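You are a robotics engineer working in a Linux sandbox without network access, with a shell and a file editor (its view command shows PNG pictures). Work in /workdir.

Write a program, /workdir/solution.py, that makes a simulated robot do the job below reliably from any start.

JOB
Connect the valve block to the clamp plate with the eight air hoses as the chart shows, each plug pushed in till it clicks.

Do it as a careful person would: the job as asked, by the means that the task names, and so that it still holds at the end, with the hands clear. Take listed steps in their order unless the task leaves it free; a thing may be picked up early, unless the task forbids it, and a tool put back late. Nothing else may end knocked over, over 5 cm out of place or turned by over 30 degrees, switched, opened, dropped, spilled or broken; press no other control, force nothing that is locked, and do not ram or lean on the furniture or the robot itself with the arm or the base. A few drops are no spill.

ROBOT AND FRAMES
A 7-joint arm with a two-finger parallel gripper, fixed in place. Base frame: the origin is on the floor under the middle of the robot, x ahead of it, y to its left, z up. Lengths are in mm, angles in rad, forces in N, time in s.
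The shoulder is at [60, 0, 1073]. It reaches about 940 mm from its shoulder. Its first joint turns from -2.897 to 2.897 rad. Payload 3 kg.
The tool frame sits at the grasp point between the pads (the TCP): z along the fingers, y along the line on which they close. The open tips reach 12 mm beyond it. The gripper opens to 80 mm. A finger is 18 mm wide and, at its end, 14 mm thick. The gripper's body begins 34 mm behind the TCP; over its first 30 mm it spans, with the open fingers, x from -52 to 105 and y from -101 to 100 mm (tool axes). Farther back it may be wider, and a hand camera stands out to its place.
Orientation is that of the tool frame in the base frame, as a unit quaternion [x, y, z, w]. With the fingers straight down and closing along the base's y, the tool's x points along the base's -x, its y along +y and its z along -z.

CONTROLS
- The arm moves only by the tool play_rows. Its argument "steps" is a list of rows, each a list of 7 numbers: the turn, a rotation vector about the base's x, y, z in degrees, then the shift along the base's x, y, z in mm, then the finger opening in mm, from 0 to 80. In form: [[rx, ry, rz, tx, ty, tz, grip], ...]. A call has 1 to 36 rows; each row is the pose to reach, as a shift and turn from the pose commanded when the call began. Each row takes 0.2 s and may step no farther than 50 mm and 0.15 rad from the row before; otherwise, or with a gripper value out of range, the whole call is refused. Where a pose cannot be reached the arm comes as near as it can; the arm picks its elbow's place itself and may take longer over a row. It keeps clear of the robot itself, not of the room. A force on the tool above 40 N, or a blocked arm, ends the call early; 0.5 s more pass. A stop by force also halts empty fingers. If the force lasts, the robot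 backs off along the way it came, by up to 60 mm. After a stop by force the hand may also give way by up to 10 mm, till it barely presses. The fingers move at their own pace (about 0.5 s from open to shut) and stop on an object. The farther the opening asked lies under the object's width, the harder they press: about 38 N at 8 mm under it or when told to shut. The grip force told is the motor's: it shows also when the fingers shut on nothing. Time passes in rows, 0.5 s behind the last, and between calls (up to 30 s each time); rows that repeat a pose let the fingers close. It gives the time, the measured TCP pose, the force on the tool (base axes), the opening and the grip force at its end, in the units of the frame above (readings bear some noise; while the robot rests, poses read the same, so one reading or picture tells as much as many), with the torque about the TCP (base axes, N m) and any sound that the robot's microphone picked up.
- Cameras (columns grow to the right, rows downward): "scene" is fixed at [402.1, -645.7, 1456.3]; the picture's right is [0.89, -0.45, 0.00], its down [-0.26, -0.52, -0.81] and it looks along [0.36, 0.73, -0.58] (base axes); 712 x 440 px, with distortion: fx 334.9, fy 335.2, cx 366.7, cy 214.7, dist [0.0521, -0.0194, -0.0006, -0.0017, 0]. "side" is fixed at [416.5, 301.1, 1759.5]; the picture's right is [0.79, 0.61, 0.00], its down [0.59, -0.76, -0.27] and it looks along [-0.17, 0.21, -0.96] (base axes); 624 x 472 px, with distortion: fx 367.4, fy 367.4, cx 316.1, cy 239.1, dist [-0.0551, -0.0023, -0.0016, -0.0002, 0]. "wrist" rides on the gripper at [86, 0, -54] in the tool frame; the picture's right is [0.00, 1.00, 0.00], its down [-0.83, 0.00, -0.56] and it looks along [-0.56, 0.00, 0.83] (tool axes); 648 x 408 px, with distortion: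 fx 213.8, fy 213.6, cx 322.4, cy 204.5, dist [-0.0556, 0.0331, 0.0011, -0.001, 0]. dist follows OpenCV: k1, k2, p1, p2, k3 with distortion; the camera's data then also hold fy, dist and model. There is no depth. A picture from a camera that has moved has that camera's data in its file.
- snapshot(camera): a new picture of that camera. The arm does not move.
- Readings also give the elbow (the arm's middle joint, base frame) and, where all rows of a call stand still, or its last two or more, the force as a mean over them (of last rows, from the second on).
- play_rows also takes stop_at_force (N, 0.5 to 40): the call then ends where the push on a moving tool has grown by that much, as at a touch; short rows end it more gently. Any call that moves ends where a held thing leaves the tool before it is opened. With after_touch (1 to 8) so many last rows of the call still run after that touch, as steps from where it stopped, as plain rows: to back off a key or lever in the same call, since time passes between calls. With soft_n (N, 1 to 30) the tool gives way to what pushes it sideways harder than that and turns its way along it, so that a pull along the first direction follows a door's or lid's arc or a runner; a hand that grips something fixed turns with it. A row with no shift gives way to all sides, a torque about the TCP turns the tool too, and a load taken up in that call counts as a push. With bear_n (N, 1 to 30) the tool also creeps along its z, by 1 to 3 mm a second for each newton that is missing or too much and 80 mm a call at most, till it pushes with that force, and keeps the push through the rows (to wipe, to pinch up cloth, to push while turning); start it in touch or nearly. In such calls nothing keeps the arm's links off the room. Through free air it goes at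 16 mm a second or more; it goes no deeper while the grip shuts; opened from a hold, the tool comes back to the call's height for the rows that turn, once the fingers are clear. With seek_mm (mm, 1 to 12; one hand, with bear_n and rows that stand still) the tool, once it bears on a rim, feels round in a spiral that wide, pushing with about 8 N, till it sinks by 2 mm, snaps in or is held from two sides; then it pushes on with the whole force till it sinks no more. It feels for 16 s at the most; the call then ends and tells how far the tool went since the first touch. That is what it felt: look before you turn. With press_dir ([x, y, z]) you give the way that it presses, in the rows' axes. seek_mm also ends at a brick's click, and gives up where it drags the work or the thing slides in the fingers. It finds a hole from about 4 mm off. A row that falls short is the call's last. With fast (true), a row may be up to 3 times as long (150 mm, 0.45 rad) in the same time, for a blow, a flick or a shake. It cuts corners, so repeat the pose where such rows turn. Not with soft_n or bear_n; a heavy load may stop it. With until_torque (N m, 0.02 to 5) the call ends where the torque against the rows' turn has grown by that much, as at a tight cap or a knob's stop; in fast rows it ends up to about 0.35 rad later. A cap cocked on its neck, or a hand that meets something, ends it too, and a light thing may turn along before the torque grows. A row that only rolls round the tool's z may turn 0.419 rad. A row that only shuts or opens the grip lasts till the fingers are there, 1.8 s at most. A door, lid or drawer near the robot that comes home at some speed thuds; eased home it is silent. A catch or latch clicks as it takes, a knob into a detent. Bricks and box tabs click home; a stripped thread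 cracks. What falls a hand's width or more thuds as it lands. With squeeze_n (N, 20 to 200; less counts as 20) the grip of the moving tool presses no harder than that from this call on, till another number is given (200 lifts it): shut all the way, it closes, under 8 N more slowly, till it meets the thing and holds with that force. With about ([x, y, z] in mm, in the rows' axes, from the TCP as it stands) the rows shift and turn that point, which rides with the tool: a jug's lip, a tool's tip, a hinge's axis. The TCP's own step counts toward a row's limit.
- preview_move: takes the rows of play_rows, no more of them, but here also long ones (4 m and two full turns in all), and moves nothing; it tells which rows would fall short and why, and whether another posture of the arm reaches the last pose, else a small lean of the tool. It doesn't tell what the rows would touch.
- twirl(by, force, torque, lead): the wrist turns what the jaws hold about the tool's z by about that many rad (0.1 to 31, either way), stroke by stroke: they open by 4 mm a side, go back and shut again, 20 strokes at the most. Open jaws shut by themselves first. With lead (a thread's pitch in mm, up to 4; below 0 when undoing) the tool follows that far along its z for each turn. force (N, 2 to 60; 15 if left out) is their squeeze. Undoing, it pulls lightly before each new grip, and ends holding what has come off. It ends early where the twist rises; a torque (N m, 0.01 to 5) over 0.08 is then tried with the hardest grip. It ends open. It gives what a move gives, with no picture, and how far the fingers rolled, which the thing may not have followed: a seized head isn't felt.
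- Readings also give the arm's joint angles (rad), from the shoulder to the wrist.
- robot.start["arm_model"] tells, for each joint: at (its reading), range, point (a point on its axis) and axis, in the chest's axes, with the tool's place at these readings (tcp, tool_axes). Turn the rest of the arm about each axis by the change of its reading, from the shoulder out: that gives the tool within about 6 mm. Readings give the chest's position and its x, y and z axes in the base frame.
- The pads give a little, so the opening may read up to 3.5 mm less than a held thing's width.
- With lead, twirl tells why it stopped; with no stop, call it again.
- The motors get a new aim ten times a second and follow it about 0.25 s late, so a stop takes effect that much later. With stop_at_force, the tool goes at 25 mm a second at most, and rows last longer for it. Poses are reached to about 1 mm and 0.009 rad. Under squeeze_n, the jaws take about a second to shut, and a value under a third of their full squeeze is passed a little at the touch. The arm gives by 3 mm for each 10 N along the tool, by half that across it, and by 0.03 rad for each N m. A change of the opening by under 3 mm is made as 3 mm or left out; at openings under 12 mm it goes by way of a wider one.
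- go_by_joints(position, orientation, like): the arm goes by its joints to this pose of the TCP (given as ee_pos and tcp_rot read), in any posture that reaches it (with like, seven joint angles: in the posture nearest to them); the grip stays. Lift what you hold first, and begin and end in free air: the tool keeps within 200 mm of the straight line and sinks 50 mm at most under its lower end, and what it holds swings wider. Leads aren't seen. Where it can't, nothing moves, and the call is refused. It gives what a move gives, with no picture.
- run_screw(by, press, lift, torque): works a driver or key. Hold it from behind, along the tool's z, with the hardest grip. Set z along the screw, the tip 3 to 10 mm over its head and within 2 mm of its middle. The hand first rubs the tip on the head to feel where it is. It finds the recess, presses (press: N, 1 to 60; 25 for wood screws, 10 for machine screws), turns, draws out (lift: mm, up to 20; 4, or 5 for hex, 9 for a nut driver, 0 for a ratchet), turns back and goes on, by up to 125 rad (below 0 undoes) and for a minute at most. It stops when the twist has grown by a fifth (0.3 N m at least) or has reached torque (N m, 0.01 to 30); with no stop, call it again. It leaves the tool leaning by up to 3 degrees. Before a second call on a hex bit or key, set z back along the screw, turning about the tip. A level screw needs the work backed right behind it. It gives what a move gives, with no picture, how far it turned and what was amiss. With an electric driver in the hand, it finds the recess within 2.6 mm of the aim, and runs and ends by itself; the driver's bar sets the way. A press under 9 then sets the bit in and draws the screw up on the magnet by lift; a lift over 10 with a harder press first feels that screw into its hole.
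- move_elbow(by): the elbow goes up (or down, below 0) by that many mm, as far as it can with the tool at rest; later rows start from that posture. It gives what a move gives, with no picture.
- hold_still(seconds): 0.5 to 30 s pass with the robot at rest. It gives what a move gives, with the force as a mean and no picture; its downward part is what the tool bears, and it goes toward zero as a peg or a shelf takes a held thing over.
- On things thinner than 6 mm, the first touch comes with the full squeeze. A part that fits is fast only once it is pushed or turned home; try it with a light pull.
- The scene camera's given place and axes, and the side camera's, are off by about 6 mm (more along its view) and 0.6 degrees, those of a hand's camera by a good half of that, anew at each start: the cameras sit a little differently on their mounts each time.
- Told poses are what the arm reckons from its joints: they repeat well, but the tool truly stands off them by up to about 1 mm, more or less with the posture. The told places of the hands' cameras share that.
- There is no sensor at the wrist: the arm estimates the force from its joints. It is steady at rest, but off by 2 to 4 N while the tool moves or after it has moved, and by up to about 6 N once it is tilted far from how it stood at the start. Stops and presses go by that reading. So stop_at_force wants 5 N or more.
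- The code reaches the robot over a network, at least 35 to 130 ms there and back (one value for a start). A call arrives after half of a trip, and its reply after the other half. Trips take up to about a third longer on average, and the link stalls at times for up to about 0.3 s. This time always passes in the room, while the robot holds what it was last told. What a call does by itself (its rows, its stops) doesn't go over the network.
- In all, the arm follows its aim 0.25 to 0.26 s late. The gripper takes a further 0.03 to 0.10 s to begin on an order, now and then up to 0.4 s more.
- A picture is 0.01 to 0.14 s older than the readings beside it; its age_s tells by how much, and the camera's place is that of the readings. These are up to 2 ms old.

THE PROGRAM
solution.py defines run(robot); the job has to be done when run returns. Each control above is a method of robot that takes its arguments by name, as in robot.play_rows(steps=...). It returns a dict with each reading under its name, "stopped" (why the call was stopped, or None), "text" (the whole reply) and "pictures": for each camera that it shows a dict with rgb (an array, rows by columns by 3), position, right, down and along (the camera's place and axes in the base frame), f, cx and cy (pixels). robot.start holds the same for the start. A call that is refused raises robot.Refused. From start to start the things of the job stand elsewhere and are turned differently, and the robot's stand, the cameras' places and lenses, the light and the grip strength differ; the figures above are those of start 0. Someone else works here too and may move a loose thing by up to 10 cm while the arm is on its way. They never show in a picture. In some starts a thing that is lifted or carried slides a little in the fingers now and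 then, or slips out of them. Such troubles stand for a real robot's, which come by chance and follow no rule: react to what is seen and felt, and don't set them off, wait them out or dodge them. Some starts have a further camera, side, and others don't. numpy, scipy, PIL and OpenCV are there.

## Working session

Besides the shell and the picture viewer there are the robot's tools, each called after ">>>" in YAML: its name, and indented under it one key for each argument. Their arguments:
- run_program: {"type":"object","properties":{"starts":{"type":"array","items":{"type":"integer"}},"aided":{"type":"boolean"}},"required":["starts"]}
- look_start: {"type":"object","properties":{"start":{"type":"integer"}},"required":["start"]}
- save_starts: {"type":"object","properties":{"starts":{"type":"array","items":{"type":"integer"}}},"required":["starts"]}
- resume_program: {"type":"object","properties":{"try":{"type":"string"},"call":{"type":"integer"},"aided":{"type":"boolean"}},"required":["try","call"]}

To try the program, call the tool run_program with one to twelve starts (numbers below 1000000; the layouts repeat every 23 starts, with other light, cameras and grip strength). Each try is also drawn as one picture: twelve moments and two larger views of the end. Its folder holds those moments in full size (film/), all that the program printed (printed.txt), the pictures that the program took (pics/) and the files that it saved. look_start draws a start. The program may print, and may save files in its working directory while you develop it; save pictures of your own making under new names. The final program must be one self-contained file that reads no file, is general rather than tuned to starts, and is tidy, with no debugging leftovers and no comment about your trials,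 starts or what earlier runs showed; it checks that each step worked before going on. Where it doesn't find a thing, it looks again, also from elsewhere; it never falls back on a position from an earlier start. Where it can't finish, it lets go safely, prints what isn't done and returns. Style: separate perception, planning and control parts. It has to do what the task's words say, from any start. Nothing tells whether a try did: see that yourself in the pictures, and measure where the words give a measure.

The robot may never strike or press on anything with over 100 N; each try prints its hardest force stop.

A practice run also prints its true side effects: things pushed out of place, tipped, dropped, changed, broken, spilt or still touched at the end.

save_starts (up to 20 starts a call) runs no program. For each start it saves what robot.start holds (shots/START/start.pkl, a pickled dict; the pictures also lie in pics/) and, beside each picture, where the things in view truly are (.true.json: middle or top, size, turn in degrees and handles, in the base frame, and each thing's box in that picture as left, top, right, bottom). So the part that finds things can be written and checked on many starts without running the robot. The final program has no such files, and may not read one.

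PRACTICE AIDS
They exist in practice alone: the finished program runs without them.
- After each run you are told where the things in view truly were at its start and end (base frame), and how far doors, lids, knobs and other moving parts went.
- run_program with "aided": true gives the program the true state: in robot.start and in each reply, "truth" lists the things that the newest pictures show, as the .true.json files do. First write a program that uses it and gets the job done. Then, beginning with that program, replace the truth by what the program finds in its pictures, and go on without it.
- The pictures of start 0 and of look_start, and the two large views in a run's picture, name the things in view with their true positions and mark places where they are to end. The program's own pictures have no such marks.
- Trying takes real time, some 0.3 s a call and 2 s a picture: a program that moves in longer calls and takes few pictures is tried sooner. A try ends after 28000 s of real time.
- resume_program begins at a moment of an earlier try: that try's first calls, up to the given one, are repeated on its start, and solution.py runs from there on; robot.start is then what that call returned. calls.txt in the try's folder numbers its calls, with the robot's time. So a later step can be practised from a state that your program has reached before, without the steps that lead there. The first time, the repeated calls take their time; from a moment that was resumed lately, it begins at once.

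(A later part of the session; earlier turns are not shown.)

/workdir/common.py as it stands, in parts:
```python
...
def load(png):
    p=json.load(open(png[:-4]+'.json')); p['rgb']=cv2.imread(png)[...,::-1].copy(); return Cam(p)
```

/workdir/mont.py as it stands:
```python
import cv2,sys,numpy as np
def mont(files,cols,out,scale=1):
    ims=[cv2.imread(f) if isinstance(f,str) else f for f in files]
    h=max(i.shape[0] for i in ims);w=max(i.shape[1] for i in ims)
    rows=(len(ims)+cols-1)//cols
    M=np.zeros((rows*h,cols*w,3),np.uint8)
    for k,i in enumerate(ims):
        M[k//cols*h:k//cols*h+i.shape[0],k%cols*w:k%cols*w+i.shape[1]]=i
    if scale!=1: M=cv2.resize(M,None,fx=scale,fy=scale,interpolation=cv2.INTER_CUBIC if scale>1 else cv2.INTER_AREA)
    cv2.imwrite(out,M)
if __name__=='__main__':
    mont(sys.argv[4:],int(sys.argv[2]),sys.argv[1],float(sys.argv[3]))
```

View /workdir/v/a.png

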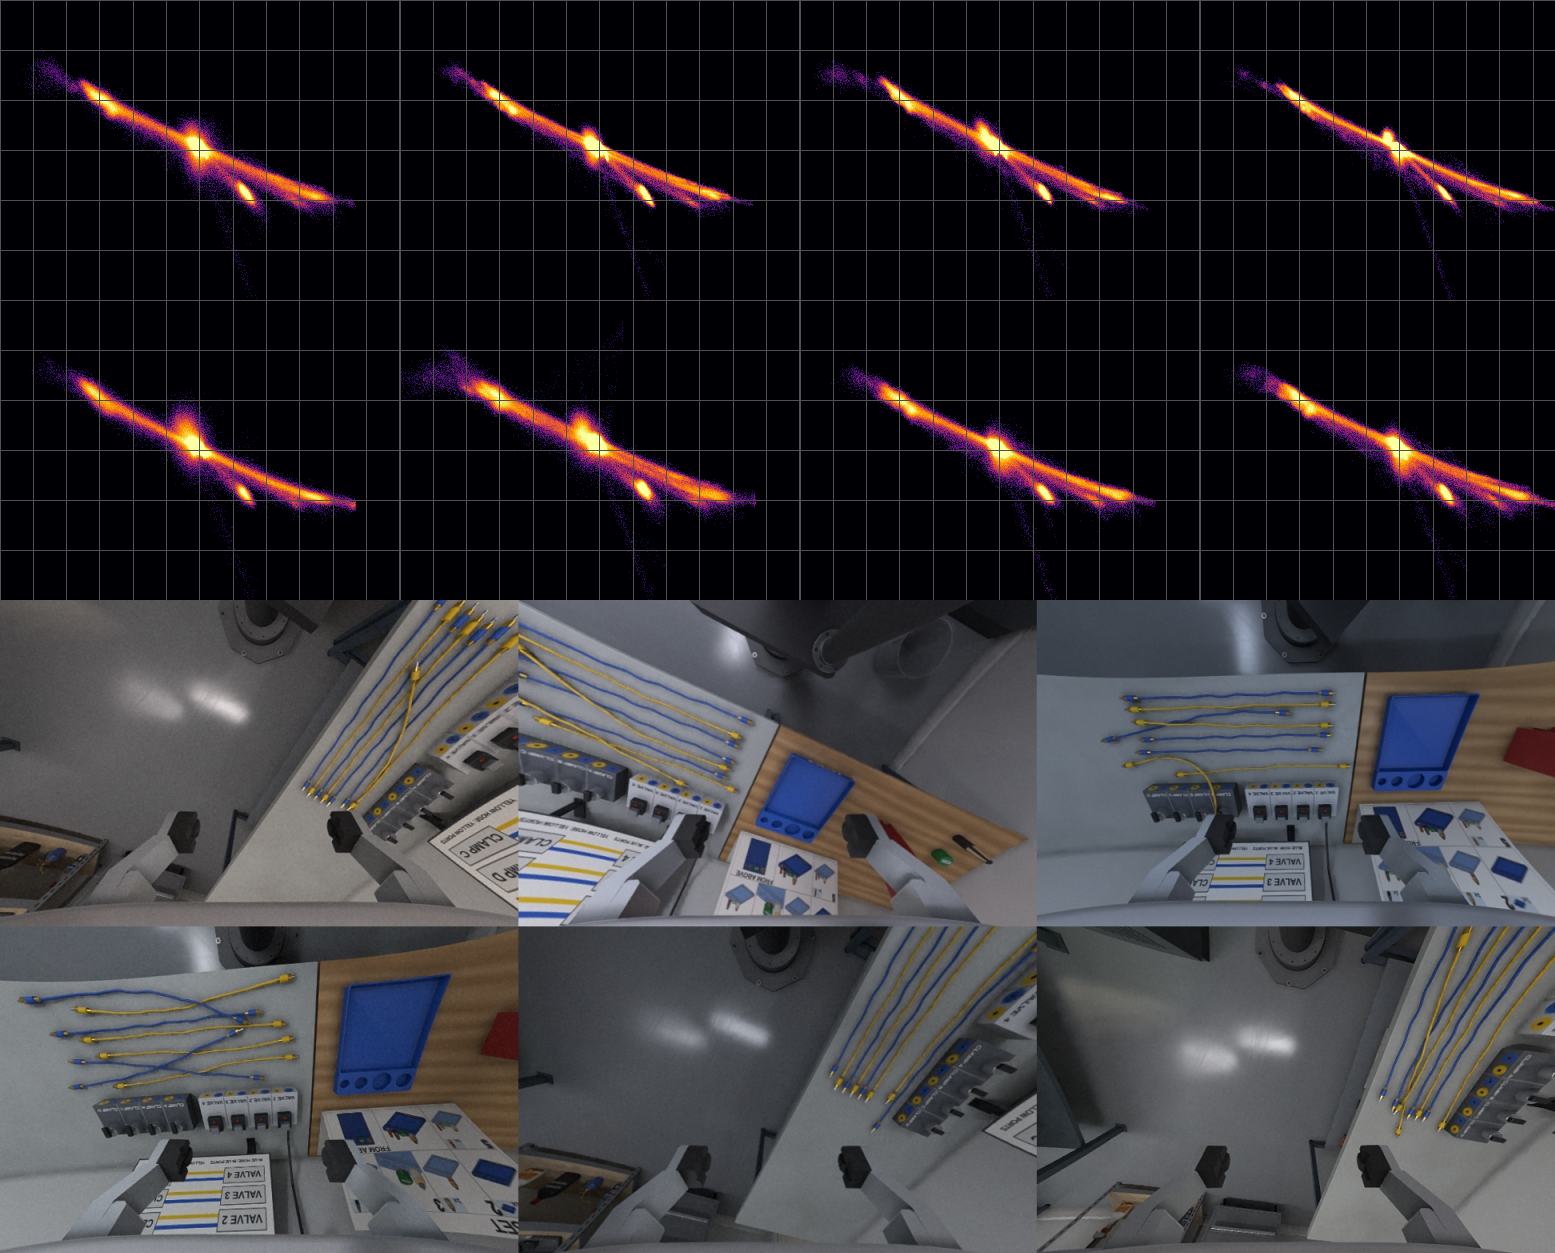

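```bash
cd /workdir; mkdir -p src; cat > src/00_head.py <<'E'
"""Connects a valve block to a clamp plate with eight air hoses, as a chart shows.

Lengths are in mm and angles in degrees unless a name says otherwise. Once the blocks are
found, everything is done in the bench frame: x runs along the row of ports (left to right
as seen from the front), y points into the blocks, z is the height over the table.
"""
import itertools
from dataclasses import dataclass, field

import cv2
import numpy as np
from scipy import ndimage, sparse
from scipy.optimize import least_squares, linear_sum_assignment, minimize
from scipy.sparse.csgraph import dijkstra
from scipy.spatial import cKDTree
from scipy.spatial.transform import Rotation

BLUE, YELLOW = "blue", "yellow"

# Dimensions of the parts.
PORT_PITCH = 34.0
PORT_HEIGHT = 30.0
PORT_RADIUS = 13.0
BLOCK_HEIGHT = 45.0
BLOCK_DEPTH = 105.0
BLOCK_MARGIN = 22.0        # a block reaches this far beyond its outer ports
HOSE_RADIUS = 3.5
HOSE_LENGTH = 512.0        # between the middles of the two sleeves
SLEEVE_RADIUS = 7.5
# Places along a plug, from the middle of its coloured sleeve toward its pin.
TAIL_END, SLEEVE_HALF, COLLAR_END, PIN_END = -20.0, 10.0, 18.0, 28.0


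def unit(vector):
    vector = np.asarray(vector, float)
    return vector / np.linalg.norm(vector, axis=-1, keepdims=True)


def heading(yaw, pitch=0.0):
    """Unit vector with this compass angle and this rise."""
    yaw, pitch = np.radians(yaw), np.radians(pitch)
    return np.array([np.cos(yaw) * np.cos(pitch), np.sin(yaw) * np.cos(pitch), np.sin(pitch)])


def yaw_of(vector):
    return float(np.degrees(np.arctan2(vector[1], vector[0])))


def wrapped(angle):
    return (angle + 180.0) % 360.0 - 180.0


def turn(axis, angle):
    return Rotation.from_euler(axis, angle, degrees=True)


@dataclass
class Frame:
    """A level frame, given in the robot's base frame."""
    origin: np.ndarray = field(default_factory=lambda: np.zeros(3))
    yaw: float = 0.0

    @property
    def rotation(self):
        return turn("z", self.yaw)

    def to_base(self, points):
        return self.rotation.apply(points) + self.origin

    def from_base(self, points):
        return self.rotation.inv().apply(np.asarray(points, float) - self.origin)


E
cat > src/10_view.py <<'E'
# ======================================================================================
# Perception: pictures
# ======================================================================================

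class View:
    """A wrist picture with its colour maps and its camera, placed in a frame.

    mount corrects the camera's told place: a shift and a small turn (rad), in camera axes.
    """

    def __init__(self, picture, frame=None, mount=np.zeros(6)):
        self.picture = picture
        self.focal = np.array([picture["f"], picture.get("fy", picture["f"])], float)
        self.centre = np.array([picture["cx"], picture["cy"]], float)
        self.distortion = np.array(picture.get("dist", np.zeros(5)), float)
        self.place(frame or Frame(), mount)
        self._split_colours(np.asarray(picture["rgb"], np.float32)[..., :3])

    def place(self, frame, mount):
        told = Rotation.from_matrix(np.transpose([self.picture[k] for k in ("right", "down", "along")]))
        self.position = frame.from_base(np.asarray(self.picture["position"]) + told.apply(mount[:3]))
        self.axes = (frame.rotation.inv() * told * Rotation.from_rotvec(mount[3:])).as_matrix()

    def _split_colours(self, rgb):
        """Maps of how yellow (brass too), how blue and how light each pixel is."""
        rgb = cv2.GaussianBlur(rgb, (0, 0), 0.5)
        pixels = rgb[::3, ::3].reshape(-1, 3) + 1.0
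        plain = pixels[np.ptp(pixels, axis=1) < 0.35 * pixels.max(axis=1)]
        red, green, blue = np.moveaxis(rgb / np.median(plain, axis=0).astype(np.float32), -1, 0)
        total = red + green + blue + 0.15
        warm = (red + green - 2 * blue) / total
        reddish = np.maximum(2 * (red - green) / total - 0.33 * np.maximum(warm, 0) - 0.02, 0)
        self.tint = {YELLOW: np.clip((warm - 3 * reddish) / 0.7, 0, 1), BLUE: np.clip(-warm / 0.58, 0, 1)}
        self.light = (total - 0.15) / 3
        self.rgb = np.dstack([red, green, blue])

    def project(self, points):
        local = (np.asarray(points, float) - self.position) @ self.axes
        depth = np.maximum(local[..., 2], 1e-3)
        x, y = np.clip(local[..., 0] / depth, -3, 3), np.clip(local[..., 1] / depth, -3, 3)
        k1, k2, p1, p2, k3 = self.distortion
        r2 = x * x + y * y
        held = np.minimum(r2, 4.0)
        gain = 1 + held * (k1 + held * (k2 + held * k3))
        bent = np.stack([x * gain + 2 * p1 * x * y + p2 * (r2 + 2 * x * x),
                         y * gain + p1 * (r2 + 2 * y * y) + 2 * p2 * x * y], axis=-1)
        return bent * self.focal + self.centre

    def rays(self, pixels):
        bent = (np.asarray(pixels, float).reshape(-1, 1, 2) - self.centre) / self.focal
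        flat = cv2.undistortPointsIter(bent, np.eye(3), self.distortion, None, None,
                                       (cv2.TERM_CRITERIA_COUNT, 20, 0)).reshape(-1, 2)
        return unit(np.c_[flat, np.ones(len(flat))] @ self.axes.T)

    def on_level(self, pixels, z):
        rays = self.rays(pixels)
        return self.position + rays * ((z - self.position[2]) / np.minimum(rays[:, 2:], -0.02))

    def sample(self, image, points):
        """Values of one of this view's maps where the points (rows x columns x 3) appear."""
        pixels = self.project(points).astype(np.float32)
        return cv2.remap(image, pixels[..., 0], pixels[..., 1], cv2.INTER_LINEAR)

    def shows(self, points, margin=4):
        pixels = self.project(points)
        size = np.array(self.light.shape[::-1])
        return np.all((pixels > margin) & (pixels < size - 1 - margin), axis=-1)


E
cat > src/20_blocks.py <<'E'
# ======================================================================================
# Perception: the two blocks
# ======================================================================================

def port_colour(index):
    return YELLOW if index % 2 else BLUE


@dataclass
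class Block:
    """A row of eight ports: the place of the first, and the direction of the row."""
    first: np.ndarray
    yaw: float

    def port(self, index):
        return self.first + heading(self.yaw) * PORT_PITCH * index

    @property
    def inward(self):
        return heading(self.yaw + 90)

    def local(self, points):
        """Places along the row and into the block, from the first port."""
        return (np.asarray(points)[..., :2] - self.first[:2]) @ np.array([heading(self.yaw), self.inward])[:, :2].T

    def covers(self, points, margin=0.0):
        along, into = np.moveaxis(self.local(points), -1, 0)
        return ((np.abs(along - 3.5 * PORT_PITCH) < 3.5 * PORT_PITCH + BLOCK_MARGIN + margin)
                & (into > -margin) & (into < BLOCK_DEPTH + margin))


def round_blobs(mask):
    """Middles of the compact patches of a mask."""
    count, labels, stats, middles = cv2.connectedComponentsWithStats(mask.astype(np.uint8))
    found = []
    for label in range(1, count):
        left, top, width, height, area = stats[label]
        if 8 <= area <= 3000:
            rows, columns = np.nonzero(labels[top:top + height, left:left + width] == label)
            narrow, wide = np.sqrt(np.linalg.eigvalsh(np.cov(rows, columns)) + 0.1)
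            if wide < 4.5 * narrow and area > 0.55 * 4 * np.pi * wide * narrow:
                found.append(middles[label])
    return np.reshape(found, (-1, 2))


def find_port_rows(view):
    """Rows of alternating blue and yellow discs; their known pitch tells how far off they are."""
    blobs = round_blobs(view.tint[YELLOW] > 0.45)
    if len(blobs) < 3:
        return []
    points = view.on_level(blobs, view.position[2] - 300.0)
    signed = cv2.GaussianBlur(view.tint[YELLOW] - view.tint[BLUE], (0, 0), 1.0)
    signs = np.tile([-1, 1], 4)[:, None]
    rows = []
    for (a, b), second in itertools.product(itertools.permutations(points, 2), (1, 3, 5)):
        step = (b - a) / 2
        pitch = np.linalg.norm(step)
        if not 12 < pitch < 90 or np.cross(step, view.position - a)[2] > 0:
            continue
        ports = a + np.outer(np.arange(8) - second, step)
        misses = np.linalg.norm(ports[1::2, None] - points, axis=2)
        matched = misses.min(axis=1) < 0.25 * pitch
        if matched.sum() < 3:
            continue
        slope, first = np.polyfit(np.arange(1, 8, 2)[matched], points[misses.argmin(axis=1)[matched]], 1)
        ports = first + np.outer(np.arange(8), slope)
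        colours = (view.sample(signed, ports[:, None] + np.outer([-0.2, 0.2], slope)) * signs).mean(axis=1)
        if np.sort(colours)[1] > 0.2 and colours.min() > -0.1:
            scale = PORT_PITCH / np.linalg.norm(slope)
            block = Block(view.position + (first - view.position) * scale, yaw_of(slope))
            rows.append((matched.sum() + colours.mean(), block))
    distinct = []
    for _, block in sorted(rows, key=lambda row: -row[0]):
        if all(np.linalg.norm(block.port(4) - other.port(4)) > 7 * PORT_PITCH for other in distinct):
            distinct.append(block)
    return distinct


def find_blocks(view):
    """The valve block (the light one) and the clamp plate, or None."""
    def lightness(block):
        top = [[block.port(i) + block.inward * depth + [0, 0, BLOCK_HEIGHT - PORT_HEIGHT]
                for i in range(8)] for depth in (5, 15, 25)]
        return np.median(view.sample(view.light, np.array(top)))

    for a, b in itertools.combinations(find_port_rows(view), 2):
        if abs(wrapped(a.yaw - b.yaw)) < 30 and abs(a.first[2] - b.first[2]) < 40:
            return sorted((a, b), key=lightness, reverse=True)
    return None


def locate_ports(view, block, reach):
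    """Pixels of the block's port centres, sought within reach of where they are expected."""
    cell, half = 0.5, 16.0
    ticks = np.arange(-half, half + 0.1, cell)
    radius = np.hypot(*np.meshgrid(ticks, ticks))
    ring = (np.clip(PORT_RADIUS + 0.5 - radius, 0, 1) * np.clip(radius - 3, 0, 1)).astype(np.float32)
    ticks = np.arange(-half - reach, half + reach + 0.1, cell)
    plane = np.array([heading(block.yaw), [0, 0, 1]])
    window = np.stack(np.meshgrid(ticks, ticks), axis=-1) @ plane
    found = {}
    for index in range(8):
        points = block.port(index) + window
        if not view.shows(points).all():
            continue
        fit = cv2.matchTemplate(view.sample(view.tint[port_colour(index)], points), ring, cv2.TM_CCOEFF_NORMED)
        _, best, _, (x, y) = cv2.minMaxLoc(fit)
        if best > 0.8 and 0 < min(x, y) and max(x, y) < len(fit) - 1:
            peak = [x + peak_offset(fit[y, x - 1:x + 2]), y + peak_offset(fit[y - 1:y + 2, x])]
            found[index] = view.project(block.port(index) + (np.array(peak) * cell - reach) @ plane)
    return found


def peak_offset(values):
    before, top, after = values
    return 0.5 * (before - after) / min(before - 2 * top + after, -1e-9)


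def calibrate(views, blocks):
    """Fits the blocks (base frame) and the camera's mounting error to all views at once.

    Gives the blocks, the mount, and the smaller of the blocks' counts of well fitting sightings.
    """
    def unpack(x):
        return [Block(np.r_[x[k:k + 2], x[6]], x[k + 2]) for k in (7, 10)]

    def errors(x, sightings):
        fitted = unpack(x)
        for view in views:
            view.place(Frame(), np.r_[x[:3], np.radians(x[3:6])])
        return [view.project(fitted[b].port(index)) - pixel for view, b, index, pixel in sightings]

    def residuals(x, sightings):
        return np.r_[np.ravel(errors(x, sightings)) / 0.3, x[:3] / 4.0, x[3:6] / 0.4, (x[6:] - start[6:]) / 50.0]

    x = start = np.r_[np.zeros(6), (blocks[0].first[2] + blocks[1].first[2]) / 2,
                      blocks[0].first[:2], blocks[0].yaw, blocks[1].first[:2], blocks[1].yaw]
    for reach in (16, 8, 4):
        errors(x, [])
        sightings = [(view, b, index, pixel) for view in views for b, block in enumerate(unpack(x))
                     for index, pixel in locate_ports(view, block, reach).items()]
        x = least_squares(residuals, x, args=(sightings,), loss="soft_l1").x
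    good = [b for (_, b, _, _), error in zip(sightings, errors(x, sightings)) if np.hypot(*error) < 1.0]
    return unpack(x), np.r_[x[:3], np.radians(x[3:6])], min(good.count(0), good.count(1))


E
cat > dev.py <<'E'
import glob,json,cv2,numpy as np,pickle,time,sys,os
from mont import mont
_src=''.join(open(f).read() for f in sorted(glob.glob('/workdir/src/*.py')))
open('/workdir/built.py','w').write(_src)
from built import *
np.set_printoptions(suppress=True,precision=2,linewidth=170)
def pic(png):
    p=json.load(open(png[:-4]+'.json')); p['rgb']=cv2.imread(png)[...,::-1].copy(); return p
def wrists(d): return sorted(glob.glob(f'{d}/pics/*wrist.png'),key=lambda f:int(os.path.basename(f).split('_')[0]))
E
cat > t_blocks.py <<'E'
from dev import *
out={}
for s in range(23):
    F=wrists(f'sv/{s}'); t=time.time()
    V=[View(pic(f)) for f in F[1:8]]
    n=[len(find_port_rows(v)) for v in V]
    B=find_blocks(V[1]) or find_blocks(V[2])
    if B is None: print(s,n,'none'); continue
    b,m,g=calibrate(V[1:],B)
    fr=Frame(b[0].first-[0,0,30],b[0].yaw); out[s]=(b,m)
    D=b[1].port(7)-b[1].inward*17
    print(s,n,g,b[0].first,'%.2f %.2f'%(b[0].yaw,b[1].yaw),fr.from_base(b[1].first)[:2],m[:3],np.degrees(m[3:]),'err0',np.linalg.norm(B[0].first-b[0].first).round(),'R',np.hypot(D[0]-60,D[1]).round(),'%.1fs'%(time.time()-t))
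pickle.dump(out,open('cal.pkl','wb'))
E
python3 t_blocks.py
```

```text
0 [1, 2, 2, 1, 1, 1, 1] 29 [  0.11 692.39 769.91] -0.00 0.05 [319.73  -0.05] [-3.39  2.27 -0.98] [0.12 0.04 0.08] err0 3.0 R 839.0 2.1s
1 [2, 0, 2, 1, 0, 1, 1] 31 [-49.65 691.29 770.64] 0.07 0.06 [319.86  -0.11] [0.82 0.33 4.05] [-0.27  0.05 -0.02] err0 4.0 R 810.0 2.1s
2 [1, 0, 2, 1, 0, 1, 1] 27 [ -0.21 691.14 772.26] 0.19 0.07 [320.15  -0.03] [-0.03 -1.96  2.34] [-0.22  0.15  0.15] err0 2.0 R 839.0 1.9s
3 [2, 2, 2, 1, 1, 1, 1] 30 [419.84 487.46 770.33] -44.96 -45.01 [319.9   -0.06] [-1.75 -2.31 -5.01] [-0.28  0.13 -0.26] err0 7.0 R 747.0 2.1s
4 [2, 1, 2, 1, 0, 1, 1] 30 [419.3  557.52 770.71] -45.00 -45.07 [319.94  -0.11] [ 0.37 -3.56 -0.37] [ 0.05  0.21 -0.03] err0 4.0 R 757.0 2.4s
5 [1, 2, 2, 1, 1, 1, 0] 27 [590.2   49.33 770.58] -89.99 -89.97 [319.85   0.04] [0.77 0.66 1.03] [-0.06  0.03 -0.19] err0 3.0 R 723.0 2.3s
6 [2, 2, 2, 1, 0, 1, 1] 28 [102.13 641.52 770.3 ] 0.03 0.04 [319.99  -0.05] [-1.85 -2.54  6.56] [-0.06 -0.21 -0.07] err0 8.0 R 866.0 2.2s
7 [2, 1, 2, 1, 0, 1, 1] 31 [456.4  524.81 770.75] -45.09 -45.10 [320.18  -0.21] [ 2.57 -3.12  6.09] [-0.08  0.16  0.05] err0 8.0 R 787.0 2.3s
8 [2, 1, 2, 1, 1, 1, 1] 27 [346.43 699.66 771.72] -44.88 -44.89 [319.94  -0.05] [-0.77  4.8   0.4 ] [ 0.1   0.16 -0.62] err0 1.0 R 731.0 1.8s
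9 [2, 1, 2, 1, 1, 1, 1] 29 [455.28 524.04 769.76] -45.01 -45.09 [319.92  -0.04] [0.75 2.04 1.16] [-0.22  0.11  0.11] err0 4.0 R 786.0 2.4s
10 [2, 1, 2, 1, 1, 1, 1] 30 [  0.4  690.51 771.01] 0.03 0.12 [319.78  -0.03] [-0.48  1.23  0.99] [-0.05  0.07 -0.3 ] err0 2.0 R 838.0 1.9s
11 [2, 0, 2, 1, 0, 1, 1] 28 [420.   629.79 770.72] -45.00 -45.00 [320.25  -0.27] [-3.5  -1.99 10.64] [-0.61  0.38 -0.2 ] err0 10.0 R 775.0 2.2s
12 [2, 0, 2, 1, 1, 1, 1] 27 [490.27 558.03 771.14] -45.02 -45.01 [320.01  -0.04] [ 1.56 -4.14 -5.89] [-0.17  0.21 -0.1 ] err0 8.0 R 827.0 2.1s
13 [2, 2, 2, 1, 0, 1, 1] 29 [384.25 453.47 770.13] -44.89 -44.84 [320.14  -0.26] [-1.52 -2.88  3.9 ] [-0.14  0.26 -0.  ] err0 2.0 R 709.0 2.3s
14 [1, 1, 2, 1, 1, 1, 1] 28 [383.8  524.49 771.29] -45.11 -44.99 [319.63   0.02] [ 1.81 -1.49 -0.31] [ 0.28 -0.17 -0.16] err0 4.0 R 715.0 2.3s
15 [2, 2, 2, 1, 0, 1, 1] 29 [ -0.15 642.55 771.42] 0.03 0.06 [319.87  -0.16] [ 0.91 -2.24  1.26] [-0.14 -0.21 -0.06] err0 3.0 R 800.0 1.7s
16 [1, 0, 2, 1, 1, 1, 1] 31 [  2.22 641.86 770.51] 0.06 0.08 [319.79  -0.1 ] [-0.12  0.9   0.86] [ 0.02  0.02 -0.11] err0 2.0 R 801.0 2.1s
17 [1, 2, 2, 1, 1, 2, 1] 26 [ 52.16 642.51 771.69] -0.17 -0.09 [319.33   0.12] [ 1.42 -1.28 -1.36] [ 0.09 -0.08  0.16] err0 2.0 R 832.0 2.2s
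18 [2, 0, 2, 1, 1, 1, 1] 30 [-99.72 690.94 771.39] 0.10 0.08 [320.09   0.04] [-0.27  3.95 -0.06] [-0.09  0.1  -0.13] err0 3.0 R 784.0 2.2s
19 [2, 1, 2, 1, 1, 1, 1] 30 [ -1.34 590.68 770.24] 0.05 0.02 [319.85   0.1 ] [ 3.25 -0.38  1.27] [-0.03 -0.18 -0.37] err0 5.0 R 759.0 1.7s
20 [2, 2, 2, 1, 0, 2, 1] 30 [  0.99 643.06 771.04] 0.01 0.04 [319.82  -0.07] [-0.56 -6.87  5.47] [-0.17 -0.18  0.23] err0 9.0 R 801.0 2.0s
21 [2, 2, 2, 1, 0, 1, 1] 30 [ -0.15 692.33 770.22] -0.03 0.02 [319.69   0.04] [ 0.95 -1.35  6.39] [-0.02 -0.32 -0.42] err0 10.0 R 839.0 2.0s
22 [1, 0, 2, 1, 1, 1, 1] 31 [ 50.19 641.53 771.41] 0.12 0.05 [320.01  -0.03] [1.48 0.54 0.3 ] [-0.68  0.07 -0.1 ] err0 3.0 R 832.0 1.7s
```

```bash
cd /workdir; ls; echo; cat src/00_head.py; cat src/10_view.py; cat src/20_blocks.py
```

```text
ba0.py
built.py
cal.pkl
common.py
dev.py
exp_head.py
mont.py
pics
runs
shots
solution.py
src
start0
sv
t_blocks.py
v

"""Connects a valve block to a clamp plate with eight air hoses, as a chart shows.

Lengths are in mm and angles in degrees unless a name says otherwise. Once the blocks are
found, everything is done in the bench frame: x runs along the row of ports (left to right
as seen from the front), y points into the blocks, z is the height over the table.
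"""
import itertools
from dataclasses import dataclass, field

import cv2
import numpy as np
from scipy import ndimage, sparse
from scipy.optimize import least_squares, linear_sum_assignment, minimize
from scipy.sparse.csgraph import dijkstra
from scipy.spatial import cKDTree
from scipy.spatial.transform import Rotation

BLUE, YELLOW = "blue", "yellow"

# Dimensions of the parts.
PORT_PITCH = 34.0
PORT_HEIGHT = 30.0
PORT_RADIUS = 13.0
BLOCK_HEIGHT = 45.0
BLOCK_DEPTH = 105.0
BLOCK_MARGIN = 22.0        # a block reaches this far beyond its outer ports
HOSE_RADIUS = 3.5
HOSE_LENGTH = 512.0        # between the middles of the two sleeves
SLEEVE_RADIUS = 7.5
# Places along a plug, from the middle of its coloured sleeve toward its pin.
TAIL_END, SLEEVE_HALF, COLLAR_END, PIN_END = -20.0, 10.0, 18.0, 28.0


def unit(vector):
    vector = np.asarray(vector, float)
    return vector / np.linalg.norm(vector, axis=-1, keepdims=True)


def heading(yaw, pitch=0.0):
    """Unit vector with this compass angle and this rise."""
    yaw, pitch = np.radians(yaw), np.radians(pitch)
    return np.array([np.cos(yaw) * np.cos(pitch), np.sin(yaw) * np.cos(pitch), np.sin(pitch)])


def yaw_of(vector):
    return float(np.degrees(np.arctan2(vector[1], vector[0])))


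def wrapped(angle):
    return (angle + 180.0) % 360.0 - 180.0


def turn(axis, angle):
    return Rotation.from_euler(axis, angle, degrees=True)


@dataclass
class Frame:
    """A level frame, given in the robot's base frame."""
    origin: np.ndarray = field(default_factory=lambda: np.zeros(3))
    yaw: float = 0.0

    @property
    def rotation(self):
        return turn("z", self.yaw)

    def to_base(self, points):
        return self.rotation.apply(points) + self.origin

    def from_base(self, points):
        return self.rotation.inv().apply(np.asarray(points, float) - self.origin)


# ======================================================================================
# Perception: pictures
# ======================================================================================

class View:
    """A wrist picture with its colour maps and its camera, placed in a frame.

    mount corrects the camera's told place: a shift and a small turn (rad), in camera axes.
    """

    def __init__(self, picture, frame=None, mount=np.zeros(6)):
        self.picture = picture
        self.focal = np.array([picture["f"], picture.get("fy", picture["f"])], float)
        self.centre = np.array([picture["cx"], picture["cy"]], float)
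        self.distortion = np.array(picture.get("dist", np.zeros(5)), float)
        self.place(frame or Frame(), mount)
        self._split_colours(np.asarray(picture["rgb"], np.float32)[..., :3])

    def place(self, frame, mount):
        told = Rotation.from_matrix(np.transpose([self.picture[k] for k in ("right", "down", "along")]))
        self.position = frame.from_base(np.asarray(self.picture["position"]) + told.apply(mount[:3]))
        self.axes = (frame.rotation.inv() * told * Rotation.from_rotvec(mount[3:])).as_matrix()

    def _split_colours(self, rgb):
        """Maps of how yellow (brass too), how blue and how light each pixel is."""
        rgb = cv2.GaussianBlur(rgb, (0, 0), 0.5)
        pixels = rgb[::3, ::3].reshape(-1, 3) + 1.0
        plain = pixels[np.ptp(pixels, axis=1) < 0.35 * pixels.max(axis=1)]
        red, green, blue = np.moveaxis(rgb / np.median(plain, axis=0).astype(np.float32), -1, 0)
        total = red + green + blue + 0.15
        warm = (red + green - 2 * blue) / total
        reddish = np.maximum(2 * (red - green) / total - 0.33 * np.maximum(warm, 0) - 0.02, 0)
        self.tint = {YELLOW: np.clip((warm - 3 * reddish) / 0.7, 0, 1), BLUE: np.clip(-warm / 0.58, 0, 1)}
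        self.light = (total - 0.15) / 3
        self.rgb = np.dstack([red, green, blue])

    def project(self, points):
        local = (np.asarray(points, float) - self.position) @ self.axes
        depth = np.maximum(local[..., 2], 1e-3)
        x, y = np.clip(local[..., 0] / depth, -3, 3), np.clip(local[..., 1] / depth, -3, 3)
        k1, k2, p1, p2, k3 = self.distortion
        r2 = x * x + y * y
        held = np.minimum(r2, 4.0)
        gain = 1 + held * (k1 + held * (k2 + held * k3))
        bent = np.stack([x * gain + 2 * p1 * x * y + p2 * (r2 + 2 * x * x),
                         y * gain + p1 * (r2 + 2 * y * y) + 2 * p2 * x * y], axis=-1)
        return bent * self.focal + self.centre

    def rays(self, pixels):
        bent = (np.asarray(pixels, float).reshape(-1, 1, 2) - self.centre) / self.focal
        flat = cv2.undistortPointsIter(bent, np.eye(3), self.distortion, None, None,
                                       (cv2.TERM_CRITERIA_COUNT, 20, 0)).reshape(-1, 2)
        return unit(np.c_[flat, np.ones(len(flat))] @ self.axes.T)

    def on_level(self, pixels, z):
        rays = self.rays(pixels)
        return self.position + rays * ((z - self.position[2]) / np.minimum(rays[:, 2:], -0.02))

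    def sample(self, image, points):
        """Values of one of this view's maps where the points (rows x columns x 3) appear."""
        pixels = self.project(points).astype(np.float32)
        return cv2.remap(image, pixels[..., 0], pixels[..., 1], cv2.INTER_LINEAR)

    def shows(self, points, margin=4):
        pixels = self.project(points)
        size = np.array(self.light.shape[::-1])
        return np.all((pixels > margin) & (pixels < size - 1 - margin), axis=-1)


# ======================================================================================
# Perception: the two blocks
# ======================================================================================

def port_colour(index):
    return YELLOW if index % 2 else BLUE


@dataclass
class Block:
    """A row of eight ports: the place of the first, and the direction of the row."""
    first: np.ndarray
    yaw: float

    def port(self, index):
        return self.first + heading(self.yaw) * PORT_PITCH * index

    @property
    def inward(self):
        return heading(self.yaw + 90)

    def local(self, points):
        """Places along the row and into the block, from the first port."""
        return (np.asarray(points)[..., :2] - self.first[:2]) @ np.array([heading(self.yaw), self.inward])[:, :2].T

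    def covers(self, points, margin=0.0):
        along, into = np.moveaxis(self.local(points), -1, 0)
        return ((np.abs(along - 3.5 * PORT_PITCH) < 3.5 * PORT_PITCH + BLOCK_MARGIN + margin)
                & (into > -margin) & (into < BLOCK_DEPTH + margin))


def round_blobs(mask):
    """Middles of the compact patches of a mask."""
    count, labels, stats, middles = cv2.connectedComponentsWithStats(mask.astype(np.uint8))
    found = []
    for label in range(1, count):
        left, top, width, height, area = stats[label]
        if 8 <= area <= 3000:
            rows, columns = np.nonzero(labels[top:top + height, left:left + width] == label)
            narrow, wide = np.sqrt(np.linalg.eigvalsh(np.cov(rows, columns)) + 0.1)
            if wide < 4.5 * narrow and area > 0.55 * 4 * np.pi * wide * narrow:
                found.append(middles[label])
    return np.reshape(found, (-1, 2))


def find_port_rows(view):
    """Rows of alternating blue and yellow discs; their known pitch tells how far off they are."""
    blobs = round_blobs(view.tint[YELLOW] > 0.45)
    if len(blobs) < 3:
        return []
    points = view.on_level(blobs, view.position[2] - 300.0)
    signed = cv2.GaussianBlur(view.tint[YELLOW] - view.tint[BLUE], (0, 0), 1.0)
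    signs = np.tile([-1, 1], 4)[:, None]
    rows = []
    for (a, b), second in itertools.product(itertools.permutations(points, 2), (1, 3, 5)):
        step = (b - a) / 2
        pitch = np.linalg.norm(step)
        if not 12 < pitch < 90 or np.cross(step, view.position - a)[2] > 0:
            continue
        ports = a + np.outer(np.arange(8) - second, step)
        misses = np.linalg.norm(ports[1::2, None] - points, axis=2)
        matched = misses.min(axis=1) < 0.25 * pitch
        if matched.sum() < 3:
            continue
        slope, first = np.polyfit(np.arange(1, 8, 2)[matched], points[misses.argmin(axis=1)[matched]], 1)
        ports = first + np.outer(np.arange(8), slope)
        colours = (view.sample(signed, ports[:, None] + np.outer([-0.2, 0.2], slope)) * signs).mean(axis=1)
        if np.sort(colours)[1] > 0.2 and colours.min() > -0.1:
            scale = PORT_PITCH / np.linalg.norm(slope)
            block = Block(view.position + (first - view.position) * scale, yaw_of(slope))
            rows.append((matched.sum() + colours.mean(), block))
    distinct = []
    for _, block in sorted(rows, key=lambda row: -row[0]):
        if all(np.linalg.norm(block.port(4) - other.port(4)) > 7 * PORT_PITCH for other in distinct):
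            distinct.append(block)
    return distinct


def find_blocks(view):
    """The valve block (the light one) and the clamp plate, or None."""
    def lightness(block):
        top = [[block.port(i) + block.inward * depth + [0, 0, BLOCK_HEIGHT - PORT_HEIGHT]
                for i in range(8)] for depth in (5, 15, 25)]
        return np.median(view.sample(view.light, np.array(top)))

    for a, b in itertools.combinations(find_port_rows(view), 2):
        if abs(wrapped(a.yaw - b.yaw)) < 30 and abs(a.first[2] - b.first[2]) < 40:
            return sorted((a, b), key=lightness, reverse=True)
    return None


def locate_ports(view, block, reach):
    """Pixels of the block's port centres, sought within reach of where they are expected."""
    cell, half = 0.5, 16.0
    ticks = np.arange(-half, half + 0.1, cell)
    radius = np.hypot(*np.meshgrid(ticks, ticks))
    ring = (np.clip(PORT_RADIUS + 0.5 - radius, 0, 1) * np.clip(radius - 3, 0, 1)).astype(np.float32)
    ticks = np.arange(-half - reach, half + reach + 0.1, cell)
    plane = np.array([heading(block.yaw), [0, 0, 1]])
    window = np.stack(np.meshgrid(ticks, ticks), axis=-1) @ plane
    found = {}
    for index in range(8):
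        points = block.port(index) + window
        if not view.shows(points).all():
            continue
        fit = cv2.matchTemplate(view.sample(view.tint[port_colour(index)], points), ring, cv2.TM_CCOEFF_NORMED)
        _, best, _, (x, y) = cv2.minMaxLoc(fit)
        if best > 0.8 and 0 < min(x, y) and max(x, y) < len(fit) - 1:
            peak = [x + peak_offset(fit[y, x - 1:x + 2]), y + peak_offset(fit[y - 1:y + 2, x])]
            found[index] = view.project(block.port(index) + (np.array(peak) * cell - reach) @ plane)
    return found


def peak_offset(values):
    before, top, after = values
    return 0.5 * (before - after) / min(before - 2 * top + after, -1e-9)


def calibrate(views, blocks):
    """Fits the blocks (base frame) and the camera's mounting error to all views at once.

    Gives the blocks, the mount, and the smaller of the blocks' counts of well fitting sightings.
    """
    def unpack(x):
        return [Block(np.r_[x[k:k + 2], x[6]], x[k + 2]) for k in (7, 10)]

    def errors(x, sightings):
        fitted = unpack(x)
        for view in views:
            view.place(Frame(), np.r_[x[:3], np.radians(x[3:6])])
        return [view.project(fitted[b].port(index)) - pixel for view, b, index, pixel in sightings]

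    def residuals(x, sightings):
        return np.r_[np.ravel(errors(x, sightings)) / 0.3, x[:3] / 4.0, x[3:6] / 0.4, (x[6:] - start[6:]) / 50.0]

    x = start = np.r_[np.zeros(6), (blocks[0].first[2] + blocks[1].first[2]) / 2,
                      blocks[0].first[:2], blocks[0].yaw, blocks[1].first[:2], blocks[1].yaw]
    for reach in (16, 8, 4):
        errors(x, [])
        sightings = [(view, b, index, pixel) for view in views for b, block in enumerate(unpack(x))
                     for index, pixel in locate_ports(view, block, reach).items()]
        x = least_squares(residuals, x, args=(sightings,), loss="soft_l1").x
    good = [b for (_, b, _, _), error in zip(sightings, errors(x, sightings)) if np.hypot(*error) < 1.0]
    return unpack(x), np.r_[x[:3], np.radians(x[3:6])], min(good.count(0), good.count(1))
```

```bash
cd /workdir; cat dev.py; echo ------; cat t_blocks.py; echo ------; cat mont.py; echo ------; cat exp_head.py; echo ------; cat solution.py; ls runs | tail -40
```

```text
import glob,json,cv2,numpy as np,pickle,time,sys,os
from mont import mont
_src=''.join(open(f).read() for f in sorted(glob.glob('/workdir/src/*.py')))
open('/workdir/built.py','w').write(_src)
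from built import *
np.set_printoptions(suppress=True,precision=2,linewidth=170)
def pic(png):
    p=json.load(open(png[:-4]+'.json')); p['rgb']=cv2.imread(png)[...,::-1].copy(); return p
def wrists(d): return sorted(glob.glob(f'{d}/pics/*wrist.png'),key=lambda f:int(os.path.basename(f).split('_')[0]))
------
from dev import *
out={}
for s in range(23):
    F=wrists(f'sv/{s}'); t=time.time()
    V=[View(pic(f)) for f in F[1:8]]
    n=[len(find_port_rows(v)) for v in V]
    B=find_blocks(V[1]) or find_blocks(V[2])
    if B is None: print(s,n,'none'); continue
    b,m,g=calibrate(V[1:],B)
    fr=Frame(b[0].first-[0,0,30],b[0].yaw); out[s]=(b,m)
    D=b[1].port(7)-b[1].inward*17
    print(s,n,g,b[0].first,'%.2f %.2f'%(b[0].yaw,b[1].yaw),fr.from_base(b[1].first)[:2],m[:3],np.degrees(m[3:]),'err0',np.linalg.norm(B[0].first-b[0].first).round(),'R',np.hypot(D[0]-60,D[1]).round(),'%.1fs'%(time.time()-t))
pickle.dump(out,open('cal.pkl','wb'))
------
import cv2,sys,numpy as np
def mont(files,cols,out,scale=1):
    ims=[cv2.imread(f) if isinstance(f,str) else f for f in files]
    h=max(i.shape[0] for i in ims);w=max(i.shape[1] for i in ims)
    rows=(len(ims)+cols-1)//cols
    M=np.zeros((rows*h,cols*w,3),np.uint8)
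    for k,i in enumerate(ims):
        M[k//cols*h:k//cols*h+i.shape[0],k%cols*w:k%cols*w+i.shape[1]]=i
    if scale!=1: M=cv2.resize(M,None,fx=scale,fy=scale,interpolation=cv2.INTER_CUBIC if scale>1 else cv2.INTER_AREA)
    cv2.imwrite(out,M)
if __name__=='__main__':
    mont(sys.argv[4:],int(sys.argv[2]),sys.argv[1],float(sys.argv[3]))
------
import numpy as np, time, pickle, cv2
from scipy.spatial.transform import Rotation as Rot
def tool(yaw,pitch=0,roll=0):
    return Rot.from_euler('z',yaw,degrees=True)*Rot.from_euler('y',-pitch,degrees=True)*Rot.from_euler('x',roll,degrees=True)*Rot.from_quat([0,1,0,0])
class Arm:
    def __init__(s,robot):
        s.robot=robot; s.last=robot.start; s.p=np.array(s.last['ee_pos']); s.R=Rot.from_quat(s.last['tcp_rot']); s.g=s.last['opening']; s.shots=[]
    def move(s,p=None,R=None,g=None,step=45,hold=0,**kw):
        R=s.R if R is None else R; g=s.g if g is None else g; p=s.p if p is None else p
        d=np.array(p)-s.p; rv=(R*s.R.inv()).as_rotvec()
        n=int(max(1,np.ceil(np.linalg.norm(d)/step),np.ceil(np.linalg.norm(rv)/0.14)))
        rows=[[*np.degrees(rv*k/n),*(d*k/n),g] for k in range(1,n+1)]
        rows+=[rows[-1]]*hold
        t=time.time()
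        s.last=r=s.robot.play_rows(steps=[[float(x) for x in r] for r in rows],**kw)
        print('t',r['t'],'aim',np.round(p,1),'at',r['ee_pos'],'F',r['force'],'T',r['torque'],'o',r['opening'],r['grip_force'],r['stopped'],{k:v for k,v in r.items() if k not in('t','ee_pos','force','torque','opening','grip_force','stopped','text','tcp_rot','joint angles','elbow','chest position','chest axes','truth','pictures',"joints allow a turn about the tool's z of")},'%.1fs'%(time.time()-t))
        s.p=np.array(p,float); s.R=R; s.g=g
        if r['stopped']: print(r['text'][:600]); s.p=np.array(r['ee_pos'])
        return s.last
    def snap(s,cam='wrist'):
        r=s.robot.snapshot(camera=cam); p=dict(r['pictures'][cam]); p['reading']={k:v for k,v in s.last.items() if k not in('pictures',)}; p['truth']=r.get('truth'); p['cam']=cam
        s.shots.append(p); pickle.dump(s.shots,open('shots.pkl','wb')); return p
------
import numpy as np, time
from scipy.spatial.transform import Rotation as Rot
def tool(yaw,pitch=0,roll=0):
    return Rot.from_euler('z',yaw,degrees=True)*Rot.from_euler('y',-pitch,degrees=True)*Rot.from_euler('x',roll,degrees=True)*Rot.from_quat([0,1,0,0])
def run(robot):
    t0=time.time()
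    last=[robot.start]
    def move(p,R,g=80):
        p0=np.array(last[0]['ee_pos']); R0=Rot.from_quat(last[0]['tcp_rot'])
        d=np.array(p)-p0; rv=(R*R0.inv()).as_rotvec()
        n=int(max(1,np.ceil(np.linalg.norm(d)/45),np.ceil(np.linalg.norm(rv)/0.14)))
        rows=[[float(x) for x in [*np.degrees(rv*k/n),*(d*k/n),g]] for k in range(1,n+1)]
        last[0]=r=robot.play_rows(steps=rows+rows[-1:])
        if r['stopped'] or any('reach' in k for k in r): print(np.round(p),r['stopped'],[v for k,v in r.items() if 'reach' in k])
    snap=lambda: robot.snapshot(camera='wrist')
    T=robot.start['truth']; T=T['things'] if isinstance(T,dict) else T
    P=[np.array(t['centre']) for t in T if 'plug' in t['name']][:2]
    ang=np.round(np.degrees(np.arctan2(*(P[1]-P[0])[1::-1]))/45)*45
    B=Rot.from_euler('z',ang,degrees=True)
    O=(P[0]+P[1])/2+B.apply([-280,265,-7])
    p=np.array(robot.start['ee_pos']); az=np.arctan2(p[1],p[0]-60)
    move([60+400*np.cos(az),400*np.sin(az),1150],tool(np.degrees(az),-10)); snap()
    for q,y,pi,g in [((280,-140,240),0,-15,80),((280,-72,160),0,0,80),((120,-50,110),0,5,80),((440,-60,110),0,12,80),((400,-80,130),35,15,80),((160,-80,130),-35,10,80),((280,-60,280),0,55,80),
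        ((10,-150,80),90,0,24),((10,-150,35),90,15,24),((280,-150,150),0,0,24),((550,-150,80),-90,0,24),((550,-150,35),-90,15,24)]:
        move(O+B.apply(q),tool(ang+90+y,pi),g); snap()
    print('wall',t0,time.time())
002_start1
004_start0
005_start0
006_start0
007_start0
008_start0
009_start0
010_start0
011_start0
011_start1
011_start10
011_start11
011_start2
011_start3
011_start4
011_start5
011_start6
011_start7
011_start8
011_start9
012_start12
012_start13
012_start14
012_start15
012_start16
012_start17
012_start18
012_start19
012_start20
012_start21
012_start22
```

```bash
cd /workdir; python3 - <<'E'
from dev import *
fs=[wrists(f'sv/{s}')[8] for s in range(12)]
mont(fs,3,'v/charts.png',0.9)
E
```

```text
(no output)
```

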